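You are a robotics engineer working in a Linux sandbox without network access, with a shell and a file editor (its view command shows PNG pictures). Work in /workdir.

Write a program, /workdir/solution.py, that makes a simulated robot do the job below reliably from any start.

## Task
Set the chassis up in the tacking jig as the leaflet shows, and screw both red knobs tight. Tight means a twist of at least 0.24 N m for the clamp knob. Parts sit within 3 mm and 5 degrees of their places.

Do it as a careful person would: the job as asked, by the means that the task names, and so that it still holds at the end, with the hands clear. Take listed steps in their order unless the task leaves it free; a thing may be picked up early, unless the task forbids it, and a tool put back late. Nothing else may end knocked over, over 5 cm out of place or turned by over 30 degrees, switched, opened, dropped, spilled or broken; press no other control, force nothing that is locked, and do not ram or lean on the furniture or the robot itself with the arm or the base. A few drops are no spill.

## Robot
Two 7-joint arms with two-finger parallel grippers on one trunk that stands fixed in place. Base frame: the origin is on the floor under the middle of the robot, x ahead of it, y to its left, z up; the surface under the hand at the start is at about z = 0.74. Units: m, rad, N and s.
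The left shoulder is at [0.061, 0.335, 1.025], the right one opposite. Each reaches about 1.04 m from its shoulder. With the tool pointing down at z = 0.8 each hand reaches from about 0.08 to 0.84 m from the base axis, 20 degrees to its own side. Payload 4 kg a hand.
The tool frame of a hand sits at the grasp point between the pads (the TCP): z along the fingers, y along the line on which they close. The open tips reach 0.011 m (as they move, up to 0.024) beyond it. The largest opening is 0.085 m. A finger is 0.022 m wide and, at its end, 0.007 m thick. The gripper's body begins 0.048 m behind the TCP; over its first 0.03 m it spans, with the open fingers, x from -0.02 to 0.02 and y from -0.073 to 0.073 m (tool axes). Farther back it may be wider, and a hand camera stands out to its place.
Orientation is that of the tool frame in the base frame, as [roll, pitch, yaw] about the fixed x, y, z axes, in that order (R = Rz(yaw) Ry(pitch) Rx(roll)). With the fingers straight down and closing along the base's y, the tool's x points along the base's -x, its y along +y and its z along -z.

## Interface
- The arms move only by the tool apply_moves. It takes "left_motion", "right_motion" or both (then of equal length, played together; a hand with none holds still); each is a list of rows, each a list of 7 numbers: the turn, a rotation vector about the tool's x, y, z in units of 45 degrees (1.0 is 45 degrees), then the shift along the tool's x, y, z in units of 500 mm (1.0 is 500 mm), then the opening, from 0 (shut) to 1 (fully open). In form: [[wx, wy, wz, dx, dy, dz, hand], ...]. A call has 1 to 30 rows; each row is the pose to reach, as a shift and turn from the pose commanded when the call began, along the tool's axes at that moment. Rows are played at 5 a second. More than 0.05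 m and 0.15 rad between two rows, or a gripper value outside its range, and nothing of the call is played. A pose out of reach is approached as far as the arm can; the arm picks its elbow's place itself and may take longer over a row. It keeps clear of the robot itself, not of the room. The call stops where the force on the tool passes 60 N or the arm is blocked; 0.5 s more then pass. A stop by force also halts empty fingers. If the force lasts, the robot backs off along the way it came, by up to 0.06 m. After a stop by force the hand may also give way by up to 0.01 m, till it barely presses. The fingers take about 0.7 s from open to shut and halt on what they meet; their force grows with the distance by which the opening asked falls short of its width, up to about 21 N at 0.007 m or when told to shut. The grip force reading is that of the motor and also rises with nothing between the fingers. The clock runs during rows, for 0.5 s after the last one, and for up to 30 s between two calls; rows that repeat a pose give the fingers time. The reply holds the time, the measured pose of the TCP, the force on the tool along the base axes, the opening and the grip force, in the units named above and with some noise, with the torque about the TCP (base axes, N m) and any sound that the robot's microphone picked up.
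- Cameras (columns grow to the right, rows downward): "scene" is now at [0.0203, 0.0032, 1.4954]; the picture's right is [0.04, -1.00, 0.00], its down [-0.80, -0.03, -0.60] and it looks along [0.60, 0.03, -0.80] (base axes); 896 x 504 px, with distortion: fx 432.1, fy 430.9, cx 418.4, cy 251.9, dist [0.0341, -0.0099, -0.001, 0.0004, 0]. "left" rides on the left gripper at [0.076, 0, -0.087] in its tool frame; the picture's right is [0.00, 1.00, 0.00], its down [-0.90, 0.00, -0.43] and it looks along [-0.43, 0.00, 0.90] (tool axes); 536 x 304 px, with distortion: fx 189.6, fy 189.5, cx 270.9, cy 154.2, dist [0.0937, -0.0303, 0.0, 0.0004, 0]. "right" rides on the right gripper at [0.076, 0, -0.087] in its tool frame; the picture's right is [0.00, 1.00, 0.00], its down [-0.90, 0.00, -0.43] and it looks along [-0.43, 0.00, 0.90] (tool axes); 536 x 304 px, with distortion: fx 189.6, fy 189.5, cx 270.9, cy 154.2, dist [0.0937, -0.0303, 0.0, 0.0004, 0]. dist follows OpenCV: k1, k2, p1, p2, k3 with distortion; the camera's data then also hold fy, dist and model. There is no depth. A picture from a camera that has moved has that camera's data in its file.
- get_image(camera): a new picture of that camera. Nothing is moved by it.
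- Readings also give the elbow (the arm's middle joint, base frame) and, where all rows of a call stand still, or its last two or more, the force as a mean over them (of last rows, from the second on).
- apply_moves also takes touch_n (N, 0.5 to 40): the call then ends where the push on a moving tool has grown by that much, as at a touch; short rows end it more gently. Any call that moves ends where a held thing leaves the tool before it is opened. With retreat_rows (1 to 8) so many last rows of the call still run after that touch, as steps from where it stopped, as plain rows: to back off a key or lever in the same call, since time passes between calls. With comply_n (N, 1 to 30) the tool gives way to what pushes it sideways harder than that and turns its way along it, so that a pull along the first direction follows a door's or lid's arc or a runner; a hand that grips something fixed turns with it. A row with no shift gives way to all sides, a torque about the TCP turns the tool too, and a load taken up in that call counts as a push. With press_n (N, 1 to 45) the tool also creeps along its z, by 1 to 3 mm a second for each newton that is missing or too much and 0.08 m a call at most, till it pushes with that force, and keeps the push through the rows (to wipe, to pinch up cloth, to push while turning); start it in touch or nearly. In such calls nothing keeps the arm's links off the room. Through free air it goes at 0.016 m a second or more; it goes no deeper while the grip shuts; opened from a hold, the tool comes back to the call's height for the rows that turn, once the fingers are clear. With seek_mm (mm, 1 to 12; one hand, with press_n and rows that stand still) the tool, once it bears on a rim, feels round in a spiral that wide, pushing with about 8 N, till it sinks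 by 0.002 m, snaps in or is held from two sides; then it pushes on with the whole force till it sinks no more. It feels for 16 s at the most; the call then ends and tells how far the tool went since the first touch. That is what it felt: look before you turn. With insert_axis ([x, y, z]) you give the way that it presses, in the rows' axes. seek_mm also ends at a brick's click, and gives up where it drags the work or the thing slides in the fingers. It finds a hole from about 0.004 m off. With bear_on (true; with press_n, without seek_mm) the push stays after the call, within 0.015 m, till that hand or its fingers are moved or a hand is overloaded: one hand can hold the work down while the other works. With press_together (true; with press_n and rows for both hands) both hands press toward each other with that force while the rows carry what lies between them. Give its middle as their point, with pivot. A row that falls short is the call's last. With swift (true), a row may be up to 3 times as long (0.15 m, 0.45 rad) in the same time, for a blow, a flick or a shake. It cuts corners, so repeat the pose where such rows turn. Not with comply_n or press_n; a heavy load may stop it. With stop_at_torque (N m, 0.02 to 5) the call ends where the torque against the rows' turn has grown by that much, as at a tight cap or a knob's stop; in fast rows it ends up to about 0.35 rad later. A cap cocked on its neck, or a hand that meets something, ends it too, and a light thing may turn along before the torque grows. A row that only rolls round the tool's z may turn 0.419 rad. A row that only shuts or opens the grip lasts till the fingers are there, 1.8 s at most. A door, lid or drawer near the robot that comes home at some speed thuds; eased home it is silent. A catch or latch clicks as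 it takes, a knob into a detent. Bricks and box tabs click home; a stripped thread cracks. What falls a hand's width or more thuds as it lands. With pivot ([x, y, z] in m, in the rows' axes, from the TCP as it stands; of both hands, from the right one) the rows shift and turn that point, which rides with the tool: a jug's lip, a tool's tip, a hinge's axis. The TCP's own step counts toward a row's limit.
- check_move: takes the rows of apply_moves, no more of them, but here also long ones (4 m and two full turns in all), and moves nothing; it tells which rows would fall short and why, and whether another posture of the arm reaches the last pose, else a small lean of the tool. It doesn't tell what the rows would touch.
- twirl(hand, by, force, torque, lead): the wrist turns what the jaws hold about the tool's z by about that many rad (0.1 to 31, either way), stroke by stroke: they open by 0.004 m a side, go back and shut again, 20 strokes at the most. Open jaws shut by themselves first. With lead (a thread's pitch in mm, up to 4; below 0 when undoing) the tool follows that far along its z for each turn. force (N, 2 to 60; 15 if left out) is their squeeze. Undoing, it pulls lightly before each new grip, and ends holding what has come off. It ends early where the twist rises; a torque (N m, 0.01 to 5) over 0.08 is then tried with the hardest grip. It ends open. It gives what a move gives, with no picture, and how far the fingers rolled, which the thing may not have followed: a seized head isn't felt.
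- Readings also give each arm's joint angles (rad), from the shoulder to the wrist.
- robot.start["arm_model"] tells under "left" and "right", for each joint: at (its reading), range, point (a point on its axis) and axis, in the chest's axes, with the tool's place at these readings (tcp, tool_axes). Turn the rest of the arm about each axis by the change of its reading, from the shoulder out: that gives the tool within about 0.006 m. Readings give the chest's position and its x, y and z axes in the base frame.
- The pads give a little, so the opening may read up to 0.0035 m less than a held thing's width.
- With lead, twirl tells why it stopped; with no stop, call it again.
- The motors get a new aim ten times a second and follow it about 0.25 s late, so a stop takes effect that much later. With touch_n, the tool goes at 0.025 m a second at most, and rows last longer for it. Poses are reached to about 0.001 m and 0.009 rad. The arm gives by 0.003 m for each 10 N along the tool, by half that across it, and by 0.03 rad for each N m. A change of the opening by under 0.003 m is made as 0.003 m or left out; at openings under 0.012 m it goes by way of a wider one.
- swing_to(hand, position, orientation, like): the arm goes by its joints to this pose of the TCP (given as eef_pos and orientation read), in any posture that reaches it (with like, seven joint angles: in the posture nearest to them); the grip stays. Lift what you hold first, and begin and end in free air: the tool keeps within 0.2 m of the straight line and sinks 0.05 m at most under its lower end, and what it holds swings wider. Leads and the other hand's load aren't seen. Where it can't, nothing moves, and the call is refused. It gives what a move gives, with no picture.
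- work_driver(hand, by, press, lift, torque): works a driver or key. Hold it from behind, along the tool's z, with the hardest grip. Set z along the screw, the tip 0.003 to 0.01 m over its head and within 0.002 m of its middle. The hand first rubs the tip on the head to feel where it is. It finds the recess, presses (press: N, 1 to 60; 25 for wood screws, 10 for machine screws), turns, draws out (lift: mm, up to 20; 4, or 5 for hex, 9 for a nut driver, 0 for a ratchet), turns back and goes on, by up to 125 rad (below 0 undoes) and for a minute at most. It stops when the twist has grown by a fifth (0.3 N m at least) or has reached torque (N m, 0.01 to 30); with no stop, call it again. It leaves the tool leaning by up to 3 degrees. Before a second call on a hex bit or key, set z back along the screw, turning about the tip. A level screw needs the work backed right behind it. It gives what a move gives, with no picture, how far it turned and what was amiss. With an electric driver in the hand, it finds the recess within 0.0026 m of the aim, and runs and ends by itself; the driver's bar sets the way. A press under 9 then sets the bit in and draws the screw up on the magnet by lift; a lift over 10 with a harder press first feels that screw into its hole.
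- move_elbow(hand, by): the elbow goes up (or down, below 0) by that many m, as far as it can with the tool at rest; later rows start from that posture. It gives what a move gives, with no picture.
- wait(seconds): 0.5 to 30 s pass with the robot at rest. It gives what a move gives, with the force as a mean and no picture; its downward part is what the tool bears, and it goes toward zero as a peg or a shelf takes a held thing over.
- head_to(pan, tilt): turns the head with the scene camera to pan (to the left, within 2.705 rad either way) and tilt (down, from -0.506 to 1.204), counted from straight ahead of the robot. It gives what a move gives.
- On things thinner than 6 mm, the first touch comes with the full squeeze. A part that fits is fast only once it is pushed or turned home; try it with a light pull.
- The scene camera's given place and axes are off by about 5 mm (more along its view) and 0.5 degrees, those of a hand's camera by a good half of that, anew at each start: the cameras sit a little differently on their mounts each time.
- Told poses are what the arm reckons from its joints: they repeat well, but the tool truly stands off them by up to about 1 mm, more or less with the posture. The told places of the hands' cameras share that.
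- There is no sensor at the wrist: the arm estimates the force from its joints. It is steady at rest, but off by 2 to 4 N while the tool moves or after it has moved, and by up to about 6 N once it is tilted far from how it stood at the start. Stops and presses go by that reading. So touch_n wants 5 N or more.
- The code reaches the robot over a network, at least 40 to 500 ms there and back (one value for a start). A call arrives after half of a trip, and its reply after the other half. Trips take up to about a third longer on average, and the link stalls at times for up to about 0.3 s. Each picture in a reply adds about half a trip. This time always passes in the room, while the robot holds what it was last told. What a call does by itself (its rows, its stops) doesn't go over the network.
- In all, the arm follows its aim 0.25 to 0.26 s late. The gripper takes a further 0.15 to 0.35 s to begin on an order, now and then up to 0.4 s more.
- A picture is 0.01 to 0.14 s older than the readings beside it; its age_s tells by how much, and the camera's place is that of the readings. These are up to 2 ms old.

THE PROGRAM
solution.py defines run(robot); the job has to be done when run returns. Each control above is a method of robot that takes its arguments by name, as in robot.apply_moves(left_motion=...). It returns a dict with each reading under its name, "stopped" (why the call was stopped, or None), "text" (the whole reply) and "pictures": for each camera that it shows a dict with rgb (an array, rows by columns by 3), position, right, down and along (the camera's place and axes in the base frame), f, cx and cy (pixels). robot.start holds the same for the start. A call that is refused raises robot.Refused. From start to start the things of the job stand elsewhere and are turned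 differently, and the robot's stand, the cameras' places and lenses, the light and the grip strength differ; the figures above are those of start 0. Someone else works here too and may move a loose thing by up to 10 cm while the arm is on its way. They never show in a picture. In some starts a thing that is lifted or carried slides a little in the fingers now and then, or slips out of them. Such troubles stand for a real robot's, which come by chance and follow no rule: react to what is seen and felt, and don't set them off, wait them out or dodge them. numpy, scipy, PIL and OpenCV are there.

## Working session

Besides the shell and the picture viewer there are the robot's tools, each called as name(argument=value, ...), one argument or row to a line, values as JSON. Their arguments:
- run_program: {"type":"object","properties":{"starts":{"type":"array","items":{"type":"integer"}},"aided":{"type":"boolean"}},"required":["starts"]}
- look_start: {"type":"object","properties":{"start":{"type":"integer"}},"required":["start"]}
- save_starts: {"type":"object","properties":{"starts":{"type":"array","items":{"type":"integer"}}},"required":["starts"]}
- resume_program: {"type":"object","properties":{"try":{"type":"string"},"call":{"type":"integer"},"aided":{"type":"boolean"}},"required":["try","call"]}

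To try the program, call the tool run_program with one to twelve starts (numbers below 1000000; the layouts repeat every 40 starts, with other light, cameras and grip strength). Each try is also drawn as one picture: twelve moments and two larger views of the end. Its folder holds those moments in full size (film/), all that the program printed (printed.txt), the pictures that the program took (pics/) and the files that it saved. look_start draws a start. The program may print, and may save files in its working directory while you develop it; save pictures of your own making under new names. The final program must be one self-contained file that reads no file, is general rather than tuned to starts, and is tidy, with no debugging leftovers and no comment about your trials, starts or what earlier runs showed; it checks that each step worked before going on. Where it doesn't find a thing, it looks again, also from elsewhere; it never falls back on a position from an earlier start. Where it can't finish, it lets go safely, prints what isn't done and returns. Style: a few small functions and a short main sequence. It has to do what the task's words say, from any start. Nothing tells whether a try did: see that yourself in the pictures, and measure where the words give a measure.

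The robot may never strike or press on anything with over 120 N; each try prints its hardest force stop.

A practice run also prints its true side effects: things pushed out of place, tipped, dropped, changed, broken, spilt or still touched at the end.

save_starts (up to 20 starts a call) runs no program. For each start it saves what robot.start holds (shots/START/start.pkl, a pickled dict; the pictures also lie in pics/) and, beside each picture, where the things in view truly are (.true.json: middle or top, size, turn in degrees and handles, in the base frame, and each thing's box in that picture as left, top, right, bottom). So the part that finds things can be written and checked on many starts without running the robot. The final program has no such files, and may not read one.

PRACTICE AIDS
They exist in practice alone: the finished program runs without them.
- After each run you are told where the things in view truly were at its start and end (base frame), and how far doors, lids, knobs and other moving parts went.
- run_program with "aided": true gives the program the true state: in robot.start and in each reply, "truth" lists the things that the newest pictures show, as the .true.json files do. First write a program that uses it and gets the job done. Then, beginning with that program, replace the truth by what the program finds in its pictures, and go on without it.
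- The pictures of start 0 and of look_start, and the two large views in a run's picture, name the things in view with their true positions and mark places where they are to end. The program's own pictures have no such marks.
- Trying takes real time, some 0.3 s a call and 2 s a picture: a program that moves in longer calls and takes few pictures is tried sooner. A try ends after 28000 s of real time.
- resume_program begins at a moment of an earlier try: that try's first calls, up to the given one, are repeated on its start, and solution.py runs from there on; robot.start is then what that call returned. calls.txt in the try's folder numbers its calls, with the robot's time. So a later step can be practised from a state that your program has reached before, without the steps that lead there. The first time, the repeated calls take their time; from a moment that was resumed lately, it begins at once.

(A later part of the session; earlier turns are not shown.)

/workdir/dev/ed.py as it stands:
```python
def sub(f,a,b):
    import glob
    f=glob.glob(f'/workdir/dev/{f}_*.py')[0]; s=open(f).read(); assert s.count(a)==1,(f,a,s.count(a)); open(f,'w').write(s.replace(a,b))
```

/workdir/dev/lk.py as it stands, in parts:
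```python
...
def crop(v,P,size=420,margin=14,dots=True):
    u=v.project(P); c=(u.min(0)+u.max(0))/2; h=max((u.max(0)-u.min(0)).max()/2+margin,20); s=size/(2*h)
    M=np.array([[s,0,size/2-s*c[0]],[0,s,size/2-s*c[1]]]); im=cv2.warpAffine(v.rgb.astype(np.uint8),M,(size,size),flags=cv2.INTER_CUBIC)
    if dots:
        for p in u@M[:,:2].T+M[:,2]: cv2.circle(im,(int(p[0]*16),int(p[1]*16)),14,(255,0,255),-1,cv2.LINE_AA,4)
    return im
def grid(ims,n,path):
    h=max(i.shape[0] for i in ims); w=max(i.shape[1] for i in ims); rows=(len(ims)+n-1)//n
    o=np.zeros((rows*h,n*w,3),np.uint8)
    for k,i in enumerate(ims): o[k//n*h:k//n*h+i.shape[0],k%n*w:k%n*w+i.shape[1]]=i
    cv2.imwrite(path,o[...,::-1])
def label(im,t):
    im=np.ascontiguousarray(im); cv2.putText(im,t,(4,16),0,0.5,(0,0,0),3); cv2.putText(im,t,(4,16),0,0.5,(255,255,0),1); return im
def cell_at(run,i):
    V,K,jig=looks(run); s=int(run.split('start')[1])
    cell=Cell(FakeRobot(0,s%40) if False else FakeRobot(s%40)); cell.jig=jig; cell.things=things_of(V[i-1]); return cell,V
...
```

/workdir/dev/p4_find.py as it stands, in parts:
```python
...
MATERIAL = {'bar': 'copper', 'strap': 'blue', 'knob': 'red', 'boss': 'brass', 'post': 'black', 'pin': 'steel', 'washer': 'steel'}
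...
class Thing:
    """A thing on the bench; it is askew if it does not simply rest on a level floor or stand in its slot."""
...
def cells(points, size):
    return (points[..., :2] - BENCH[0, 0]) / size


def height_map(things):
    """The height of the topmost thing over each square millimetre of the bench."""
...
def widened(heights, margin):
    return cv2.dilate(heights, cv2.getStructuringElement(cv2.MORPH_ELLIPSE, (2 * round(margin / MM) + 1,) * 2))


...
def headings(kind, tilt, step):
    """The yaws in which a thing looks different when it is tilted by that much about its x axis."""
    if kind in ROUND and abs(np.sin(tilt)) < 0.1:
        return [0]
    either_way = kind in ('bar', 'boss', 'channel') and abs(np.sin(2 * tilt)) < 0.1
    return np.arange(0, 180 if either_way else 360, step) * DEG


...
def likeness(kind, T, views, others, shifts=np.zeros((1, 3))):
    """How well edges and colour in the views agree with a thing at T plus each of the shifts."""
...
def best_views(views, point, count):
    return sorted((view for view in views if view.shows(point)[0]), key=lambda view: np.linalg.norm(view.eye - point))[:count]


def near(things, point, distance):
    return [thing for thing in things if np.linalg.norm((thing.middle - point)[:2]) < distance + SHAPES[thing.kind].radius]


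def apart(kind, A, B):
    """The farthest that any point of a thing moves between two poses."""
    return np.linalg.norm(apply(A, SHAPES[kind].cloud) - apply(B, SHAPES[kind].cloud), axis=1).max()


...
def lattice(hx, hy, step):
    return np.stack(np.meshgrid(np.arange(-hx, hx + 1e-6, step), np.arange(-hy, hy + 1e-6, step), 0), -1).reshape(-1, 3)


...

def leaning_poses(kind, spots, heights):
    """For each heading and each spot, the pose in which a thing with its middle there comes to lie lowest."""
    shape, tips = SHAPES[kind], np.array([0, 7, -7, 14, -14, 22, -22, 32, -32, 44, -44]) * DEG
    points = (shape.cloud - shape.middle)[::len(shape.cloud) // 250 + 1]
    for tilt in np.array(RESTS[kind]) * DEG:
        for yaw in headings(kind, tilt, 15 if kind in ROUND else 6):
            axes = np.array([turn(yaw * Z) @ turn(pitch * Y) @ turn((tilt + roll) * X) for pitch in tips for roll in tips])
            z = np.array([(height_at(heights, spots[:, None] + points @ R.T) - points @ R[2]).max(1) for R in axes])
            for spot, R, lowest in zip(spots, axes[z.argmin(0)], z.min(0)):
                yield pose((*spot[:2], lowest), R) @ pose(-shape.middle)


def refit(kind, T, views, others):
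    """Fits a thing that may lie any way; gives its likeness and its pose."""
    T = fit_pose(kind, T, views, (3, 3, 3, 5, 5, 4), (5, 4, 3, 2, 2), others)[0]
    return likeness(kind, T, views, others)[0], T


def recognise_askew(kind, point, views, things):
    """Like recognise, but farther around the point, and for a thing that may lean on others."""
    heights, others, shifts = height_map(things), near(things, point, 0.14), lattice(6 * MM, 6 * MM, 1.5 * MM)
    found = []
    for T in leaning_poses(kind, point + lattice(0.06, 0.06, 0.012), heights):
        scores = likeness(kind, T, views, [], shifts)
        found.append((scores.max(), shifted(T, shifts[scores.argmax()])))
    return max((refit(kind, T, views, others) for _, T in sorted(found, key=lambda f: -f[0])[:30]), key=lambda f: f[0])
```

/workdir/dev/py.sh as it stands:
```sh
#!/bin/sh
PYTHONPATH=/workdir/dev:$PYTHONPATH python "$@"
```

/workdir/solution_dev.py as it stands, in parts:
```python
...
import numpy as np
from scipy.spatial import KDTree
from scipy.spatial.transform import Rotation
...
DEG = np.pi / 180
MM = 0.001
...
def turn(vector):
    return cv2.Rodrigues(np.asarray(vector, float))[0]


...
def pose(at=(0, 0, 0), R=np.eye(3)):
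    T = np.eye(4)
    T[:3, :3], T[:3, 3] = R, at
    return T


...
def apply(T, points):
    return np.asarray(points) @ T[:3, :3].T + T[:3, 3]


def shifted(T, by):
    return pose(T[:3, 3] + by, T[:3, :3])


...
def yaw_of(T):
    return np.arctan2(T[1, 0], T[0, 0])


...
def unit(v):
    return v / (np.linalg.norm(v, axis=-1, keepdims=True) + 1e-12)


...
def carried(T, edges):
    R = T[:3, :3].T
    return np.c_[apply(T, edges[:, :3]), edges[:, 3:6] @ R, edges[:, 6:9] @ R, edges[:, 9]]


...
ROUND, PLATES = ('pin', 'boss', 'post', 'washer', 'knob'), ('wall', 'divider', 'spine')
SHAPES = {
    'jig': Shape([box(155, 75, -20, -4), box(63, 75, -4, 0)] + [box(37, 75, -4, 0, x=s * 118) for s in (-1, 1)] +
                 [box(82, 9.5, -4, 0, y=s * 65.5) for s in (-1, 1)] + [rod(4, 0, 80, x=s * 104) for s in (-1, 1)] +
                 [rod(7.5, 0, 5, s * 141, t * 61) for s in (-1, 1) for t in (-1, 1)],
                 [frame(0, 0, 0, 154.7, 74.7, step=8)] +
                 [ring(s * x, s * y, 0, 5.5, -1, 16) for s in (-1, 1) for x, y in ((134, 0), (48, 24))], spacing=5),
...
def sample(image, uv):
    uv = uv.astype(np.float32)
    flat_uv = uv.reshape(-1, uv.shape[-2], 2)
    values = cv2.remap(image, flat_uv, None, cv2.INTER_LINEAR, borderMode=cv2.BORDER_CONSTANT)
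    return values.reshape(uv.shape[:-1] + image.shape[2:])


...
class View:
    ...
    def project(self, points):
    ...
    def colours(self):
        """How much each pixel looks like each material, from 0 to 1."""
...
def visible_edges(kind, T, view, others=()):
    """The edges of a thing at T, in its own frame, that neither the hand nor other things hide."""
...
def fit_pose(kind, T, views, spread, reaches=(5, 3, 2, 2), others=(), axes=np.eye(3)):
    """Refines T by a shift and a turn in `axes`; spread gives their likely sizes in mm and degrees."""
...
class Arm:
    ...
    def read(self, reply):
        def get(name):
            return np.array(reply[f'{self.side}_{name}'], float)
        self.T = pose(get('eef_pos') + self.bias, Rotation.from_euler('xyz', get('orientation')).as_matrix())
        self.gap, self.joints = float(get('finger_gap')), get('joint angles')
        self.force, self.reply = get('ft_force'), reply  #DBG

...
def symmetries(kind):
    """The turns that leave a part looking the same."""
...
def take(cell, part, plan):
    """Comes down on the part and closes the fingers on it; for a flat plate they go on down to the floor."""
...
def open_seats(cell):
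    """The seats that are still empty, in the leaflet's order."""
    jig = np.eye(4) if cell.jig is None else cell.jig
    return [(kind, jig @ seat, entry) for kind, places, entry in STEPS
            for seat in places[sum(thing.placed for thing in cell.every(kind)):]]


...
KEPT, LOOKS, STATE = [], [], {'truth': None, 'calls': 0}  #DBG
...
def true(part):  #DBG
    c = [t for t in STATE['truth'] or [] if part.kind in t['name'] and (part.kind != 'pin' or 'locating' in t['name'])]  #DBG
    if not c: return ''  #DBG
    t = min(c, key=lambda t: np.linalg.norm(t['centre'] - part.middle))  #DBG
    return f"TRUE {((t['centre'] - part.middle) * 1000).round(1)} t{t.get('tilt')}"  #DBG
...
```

```bash
cd /workdir/dev; cp -r . /tmp/dev_before_e3; cat > e3.py <<'EOF'
from ed import sub
import re
s=open('p4_find.py').read()
i=s.index('def leaning_poses')
s=s[:i]+'''def leaning_poses(kind, spots, heights):
    """Axes in which a thing can come to rest on the ground, each with the places of its middle, over the spots, where it can."""
    shape = SHAPES[kind]
    points = (shape.cloud - shape.middle)[::len(shape.cloud) // 200 + 1]
    rolls = np.arange(-7.5, 188, 7.5) * DEG
    pitches = np.array([0] if kind in ROUND else [-44, -32, -22, -14, -7, 0, 7, 14, 22, 32, 44]) * DEG
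    ground, stride = widened(heights, MM).ravel(), np.array([heights.shape[1], 1])
    centres = cells(spots, MM).round().astype(int) @ stride
    for yaw in headings(kind, 90 * DEG, 15 if kind in ROUND else 5):
        axes = np.array([[turn(yaw * Z) @ turn(pitch * Y) @ turn(roll * X) for pitch in pitches] for roll in rolls])
        turned_points = (points @ np.swapaxes(axes, -1, -2)).astype(np.float32)
        offsets = (turned_points[..., :2] / MM).round().astype(int) @ stride
        z = np.array([(ground.take(centre + offsets, mode='clip') - turned_points[..., 2]).max(-1) for centre in centres])
        stable = z < minimum_filter(z, (1, 3, 3)) + 0.2 * MM
        stable[:, [0, -1]] = False
        for roll, pitch in np.argwhere(stable.any(0)):
            yield axes[roll, pitch], np.c_[spots[:, :2], z[:, roll, pitch]][stable[:, roll, pitch]]


def rough_likeness(kind, R, middles, views):
    """Like likeness, for a thing with the axes R at many places, and without regard to what hides it."""
    shape, total, count = SHAPES[kind], 0, 10
    for view in views:
        edges = shape.edges(shape.middle + (view.eye - middles.mean(0)) @ R)
        edges = carried(pose(-R @ shape.middle, R), edges[::len(edges) // 40 + 1])
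        uv = view.project(middles[:, None] + edges[:, :3])
        along = unit(view.project(middles[:, None] + edges[:, :3] + 1e-4 * edges[:, 3:6]) - uv) @ (1, 1j)
        sharp = -(sample(view.directions, uv) @ (1, 1j) * along.conj() ** 2).real
        colour = sample(view.colours[MATERIAL.get(kind, 'grey')], view.project(0.3 * middles[:, None] + 0.7 * (middles[:, None] + edges[:, :3])))
        total, count = total + ((0.7 * sharp + 0.3 * colour) * sample(view.clear, uv)).sum(1), count + len(edges)
    return total / count


def refit(kind, T, views, others):
    """Fits a thing that may lie any way; gives its likeness, to which hidden edges add little, and its pose."""
    T = fit_pose(kind, T, views, (3, 3, 3, 5, 5, 4), (5, 4, 3, 2, 2), others)[0]
    seen, whole = (sum(len(visible_edges(kind, T, view, hiding)) for view in views) for hiding in (others, ()))
    return 0.3 + (likeness(kind, T, views, others)[0] - 0.3) * seen / max(whole, 1), T


def recognise_askew(kind, point, views, things, guesses):
    """Like recognise, but farther around the point, and for a thing that may lean on others or lie as guessed."""
    others, shifts, found = near(things, point, 0.16), lattice(4 * MM, 4 * MM, 4 * MM), []
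    for R, middles in leaning_poses(kind, point + lattice(0.072, 0.072, 0.012), height_map(things)):
        middles = (middles[:, None] + shifts).reshape(-1, 3)
        scores = rough_likeness(kind, R, middles, views)
        found.append((scores.max(), pose(middles[scores.argmax()] - R @ SHAPES[kind].middle, R)))
    STATE['found'] = sorted(found, key=lambda f: -f[0])  #DBG
    guesses = guesses + [T for _, T in sorted(found, key=lambda f: -f[0])[:40]]
    return max((refit(kind, T, views, others) for T in guesses), key=lambda f: f[0])
'''
open('p4_find.py','w').write(s)
sub('p0','from scipy.spatial import KDTree','from scipy.ndimage import minimum_filter\nfrom scipy.spatial import KDTree')
EOF
python e3.py; cat > t27.py <<'EOF'
from lk import *
import h
cases={'spine':('018_start2',120,'spine',(0.75,0.34,0.758),(103,118)),
 'wall':('019_start10',101,'wall',(0.6843,0.1907,0.74),(101,104)),
 'div':('019_start24',109,'divider',(0.595,0.136,0.76),(109,112)),
 'ch15':('019_start15',49,'channel',(0.513,0.139,0.74),(49,66)),
 'ch25':('019_start25',66,'channel',(0.62,0.1,0.76),(66,81)),
 'ch26':('019_start26',53,'channel',(0.611,-0.015,0.76),(53,68)),
 'bar':('019_start18',43,'bar',(0.757,-0.169,0.74),(43,64)),
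 'washer':('019_start24',176,'washer',(0.634,-0.122,0.76),(176,195)),
 'strap':('019_start24',144,'strap',(0.555,0.027,0.74),(144,161))}
ims=[]
for name in sys.argv[2:]:
    run,i,kind,p,(a,b)=cases[name]; p=np.array(p)
    cell,V=cell_at(run,i); things=[t for t in cell.things if t.placed or t.kind!=kind or np.linalg.norm((t.middle-p)[:2])>0.06]
    views=best_views(V[a-1:b],p,4); t0=time.time()
    seats_=[shifted(T,Z*z) for k,T,e in open_seats(cell) if k==kind and np.linalg.norm(T[:2,3]-p[:2])<0.1 for z in (0,0.008,0.016)]
    score,T=recognise_askew(kind,p,views,things,seats_); part=Thing(kind,T,True); STATE['truth']=sum([v.info['truth'] or [] for v in views],[])
    F=STATE['found']; rank=[k for k,(s,U) in enumerate(F) if min(apart(kind,T,U@S) for S in symmetries(kind))<0.012][:3]
    print(name,round(score,2),part.middle,T[2,:3],round(yaw_of(T)/DEG),true(part),round(time.time()-t0),'s groups',len(F),'rank',rank,[round(F[k][0],2) for k in rank],'top',round(F[0][0],2),round(F[40][0],2),[round(np.linalg.norm(v.eye-p),2) for v in views],flush=True)
    ims+=[label(crop(v,apply(T,visible_edges(kind,T,v)[:,:3]),300,25),name) for v in views[:2]]
    del V,views
grid(ims,6,f'/workdir/v/{sys.argv[1]}.png')
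EOF
./py.sh t27.py a spine wall div ch15 > /tmp/o1.txt 2>&1 & ./py.sh t27.py b ch25 ch26 bar washer strap > /tmp/o2.txt 2>&1; wait; cat /tmp/o1.txt /tmp/o2.txt
```

```text
spine 0.77 [0.73  0.329 0.76 ] [0.    0.999 0.044] -73 TRUE [-0.7 -0.2 -0.5] t90 18 s groups 4762 rank [4, 6, 42] [np.float64(0.52), np.float64(0.5), np.float64(0.37)] top 0.6 0.38 [np.float64(0.29), np.float64(0.29), np.float64(0.31), np.float64(0.35)]
Traceback (most recent call last):
  File "/workdir/dev/t27.py", line 18, in <module>
    score,T=recognise_askew(kind,p,views,things,seats_); part=Thing(kind,T,True); STATE['truth']=sum([v.info['truth'] or [] for v in views],[])
            ~~~~~~~~~~~~~~~^^^^^^^^^^^^^^^^^^^^^^^^^^^^
  File "/workdir/solution_dev.py", line 826, in recognise_askew
    scores = rough_likeness(kind, R, middles, views)
  File "/workdir/solution_dev.py", line 808, in rough_likeness
    sharp = -(sample(view.directions, uv) @ (1, 1j) * along.conj() ** 2).real
              ~~~~~~^^^^^^^^^^^^^^^^^^^^^
  File "/workdir/solution_dev.py", line 266, in sample
    flat_uv = uv.reshape(-1, uv.shape[-2], 2)
ValueError: cannot reshape array of size 0 into shape (0,2)
Traceback (most recent call last):
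  File "/workdir/dev/t27.py", line 18, in <module>
    score,T=recognise_askew(kind,p,views,things,seats_); part=Thing(kind,T,True); STATE['truth']=sum([v.info['truth'] or [] for v in views],[])
            ~~~~~~~~~~~~~~~^^^^^^^^^^^^^^^^^^^^^^^^^^^^
  File "/workdir/solution_dev.py", line 826, in recognise_askew
    scores = rough_likeness(kind, R, middles, views)
  File "/workdir/solution_dev.py", line 808, in rough_likeness
    sharp = -(sample(view.directions, uv) @ (1, 1j) * along.conj() ** 2).real
              ~~~~~~^^^^^^^^^^^^^^^^^^^^^
  File "/workdir/solution_dev.py", line 266, in sample
    flat_uv = uv.reshape(-1, uv.shape[-2], 2)
ValueError: cannot reshape array of size 0 into shape (0,2)
```

```bash
cd /workdir/dev; python - <<'EOF'
from ed import sub
sub('p4',"""        edges = carried(pose(-R @ shape.middle, R), edges[::len(edges) // 40 + 1])
""","""        if len(edges) < 4:
            continue
        edges = carried(pose(-R @ shape.middle, R), edges[::len(edges) // 40 + 1])
""")
sub('p4',"shape, total, count = SHAPES[kind], 0, 10","shape, total, count = SHAPES[kind], np.zeros(len(middles)), 10")
EOF
./py.sh t27.py a wall div ch15 strap > /tmp/o1.txt 2>&1 & sleep 2; ./py.sh t27.py b ch25 ch26 bar washer > /tmp/o2.txt 2>&1; wait; cat /tmp/o1.txt /tmp/o2.txt | sed 's/np.float64//g'
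```

```text
wall 0.9 [0.678 0.19  0.759] [ 0.002 -0.001  1.   ] 8 TRUE [-1.4 -0.1  0.4] t0 43 s groups 15747 rank [3, 4, 5] [(0.72), (0.71), (0.7)] top 0.74 0.47 [(0.21), (0.21), (0.23), (0.23)]
div 0.9 [0.594 0.125 0.76 ] [ 0.359  0.933 -0.007] 7 TRUE [-0.4  0.4  0.6] t90 36 s groups 13372 rank [2, 6, 44] [(0.69), (0.6), (0.44)] top 0.73 0.45 [(0.21), (0.21), (0.24), (0.24)]
ch15 0.82 [0.494 0.136 0.778] [-0.059  0.192 -0.98 ] 109 TRUE [-0.5  2.5 -6.2] t9 26 s groups 6917 rank [0] [(0.68)] top 0.68 0.38 [(0.23), (0.25), (0.3), (0.31)]
Traceback (most recent call last):
  File "/workdir/dev/t27.py", line 21, in <module>
    ims+=[label(crop(v,apply(T,visible_edges(kind,T,v)[:,:3]),300,25),name) for v in views[:2]]
                ~~~~^^^^^^^^^^^^^^^^^^^^^^^^^^^^^^^^^^^^^^^^^^^^^^^^^
  File "/workdir/dev/lk.py", line 14, in crop
    u=v.project(P); c=(u.min(0)+u.max(0))/2; h=max((u.max(0)-u.min(0)).max()/2+margin,20); s=size/(2*h)
                       ~~~~~^^^
ValueError: zero-size array to reduction operation minimum which has no identity
ch25 0.71 [0.62  0.101 0.788] [0.009 0.007 1.   ] -90 TRUE [ 0.3 -0.2  0.1] t0 31 s groups 8115 rank [21] [(0.42)] top 0.53 0.4 [(0.28), (0.29), (0.37), (0.38)]
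ch26 0.54 [ 0.595 -0.067  0.781] [-0.05   0.03  -0.998] 90 TRUE [40.6 37.6 37.1] t30 33 s groups 8192 rank [] [] top 0.51 0.37 [(0.28), (0.28), (0.36), (0.36)]
Traceback (most recent call last):
  File "/workdir/dev/t27.py", line 21, in <module>
    ims+=[label(crop(v,apply(T,visible_edges(kind,T,v)[:,:3]),300,25),name) for v in views[:2]]
                ~~~~^^^^^^^^^^^^^^^^^^^^^^^^^^^^^^^^^^^^^^^^^^^^^^^^^
  File "/workdir/dev/lk.py", line 14, in crop
    u=v.project(P); c=(u.min(0)+u.max(0))/2; h=max((u.max(0)-u.min(0)).max()/2+margin,20); s=size/(2*h)
                       ~~~~~^^^
ValueError: zero-size array to reduction operation minimum which has no identity
```

```bash
cd /workdir/dev; python - <<'EOF'
from ed import sub
sub('p4',"rolls = np.arange(-7.5, 188, 7.5) * DEG","rolls = np.arange(-7.5, 61 if kind == 'channel' else 188, 7.5) * DEG")
sub('p4',"seen / max(whole, 1), T","seen / (whole + 20), T")
s=open('t27.py').read().replace("apply(T,visible_edges(kind,T,v)[:,:3]),300,25)","apply(T,np.vstack([visible_edges(kind,T,v)[:,:3],SHAPES[kind].middle])),300,35)"); open('t27.py','w').write(s)
EOF
./py.sh t27.py a wall ch15 strap > /tmp/o1.txt 2>&1 & sleep 2; ./py.sh t27.py b ch26 bar washer > /tmp/o2.txt 2>&1; wait; cat /tmp/o1.txt /tmp/o2.txt | sed 's/np.float64//g'; python -c "
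import cv2,numpy as np
cv2.imwrite('/workdir/v/c.png',np.vstack([cv2.imread('/workdir/v/a.png'),cv2.imread('/workdir/v/b.png')]))"
```

```text
wall 0.85 [0.678 0.19  0.759] [ 0.002 -0.001  1.   ] 8 TRUE [-1.4 -0.1  0.4] t0 42 s groups 15747 rank [3, 4, 5] [(0.72), (0.71), (0.7)] top 0.74 0.47 [(0.21), (0.21), (0.23), (0.23)]
ch15 0.78 [0.494 0.136 0.772] [-0.054 -0.155  0.986] 109 TRUE [-0.4  2.   0.2] t9 15 s groups 2529 rank [] [] top 0.37 0.28 [(0.23), (0.25), (0.3), (0.31)]
strap 0.89 [0.57  0.023 0.745] [ 0.001  0.053 -0.999] 102 TRUE [-0.4  0.2 -0.4] t180 54 s groups 8793 rank [0, 1, 2] [(0.82), (0.81), (0.8)] top 0.82 0.43 [(0.2), (0.22), (0.32), (0.32)]
ch26 0.47 [ 0.638 -0.027  0.818] [0.505 0.002 0.863] 79 TRUE [-2.4 -1.6 -0.2] t30 16 s groups 2833 rank [21, 25] [(0.29), (0.29)] top 0.33 0.28 [(0.28), (0.28), (0.36), (0.36)]
bar 0.8 [ 0.778 -0.203  0.757] [-0.175  0.984  0.031] 55 TRUE [ 1.  -0.8  0.7] t97 42 s groups 6975 rank [0, 4, 5] [(0.68), (0.64), (0.63)] top 0.68 0.48 [(0.22), (0.24), (0.31), (0.33)]
washer 0.6 [ 0.636 -0.123  0.76 ] [0.038 0.01  0.999] 120 TRUE [0.  0.1 1.6] t0 11 s groups 600 rank [0, 1, 2] [(0.43), (0.43), (0.42)] top 0.43 0.37 [(0.18), (0.19), (0.28), (0.3)]
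```

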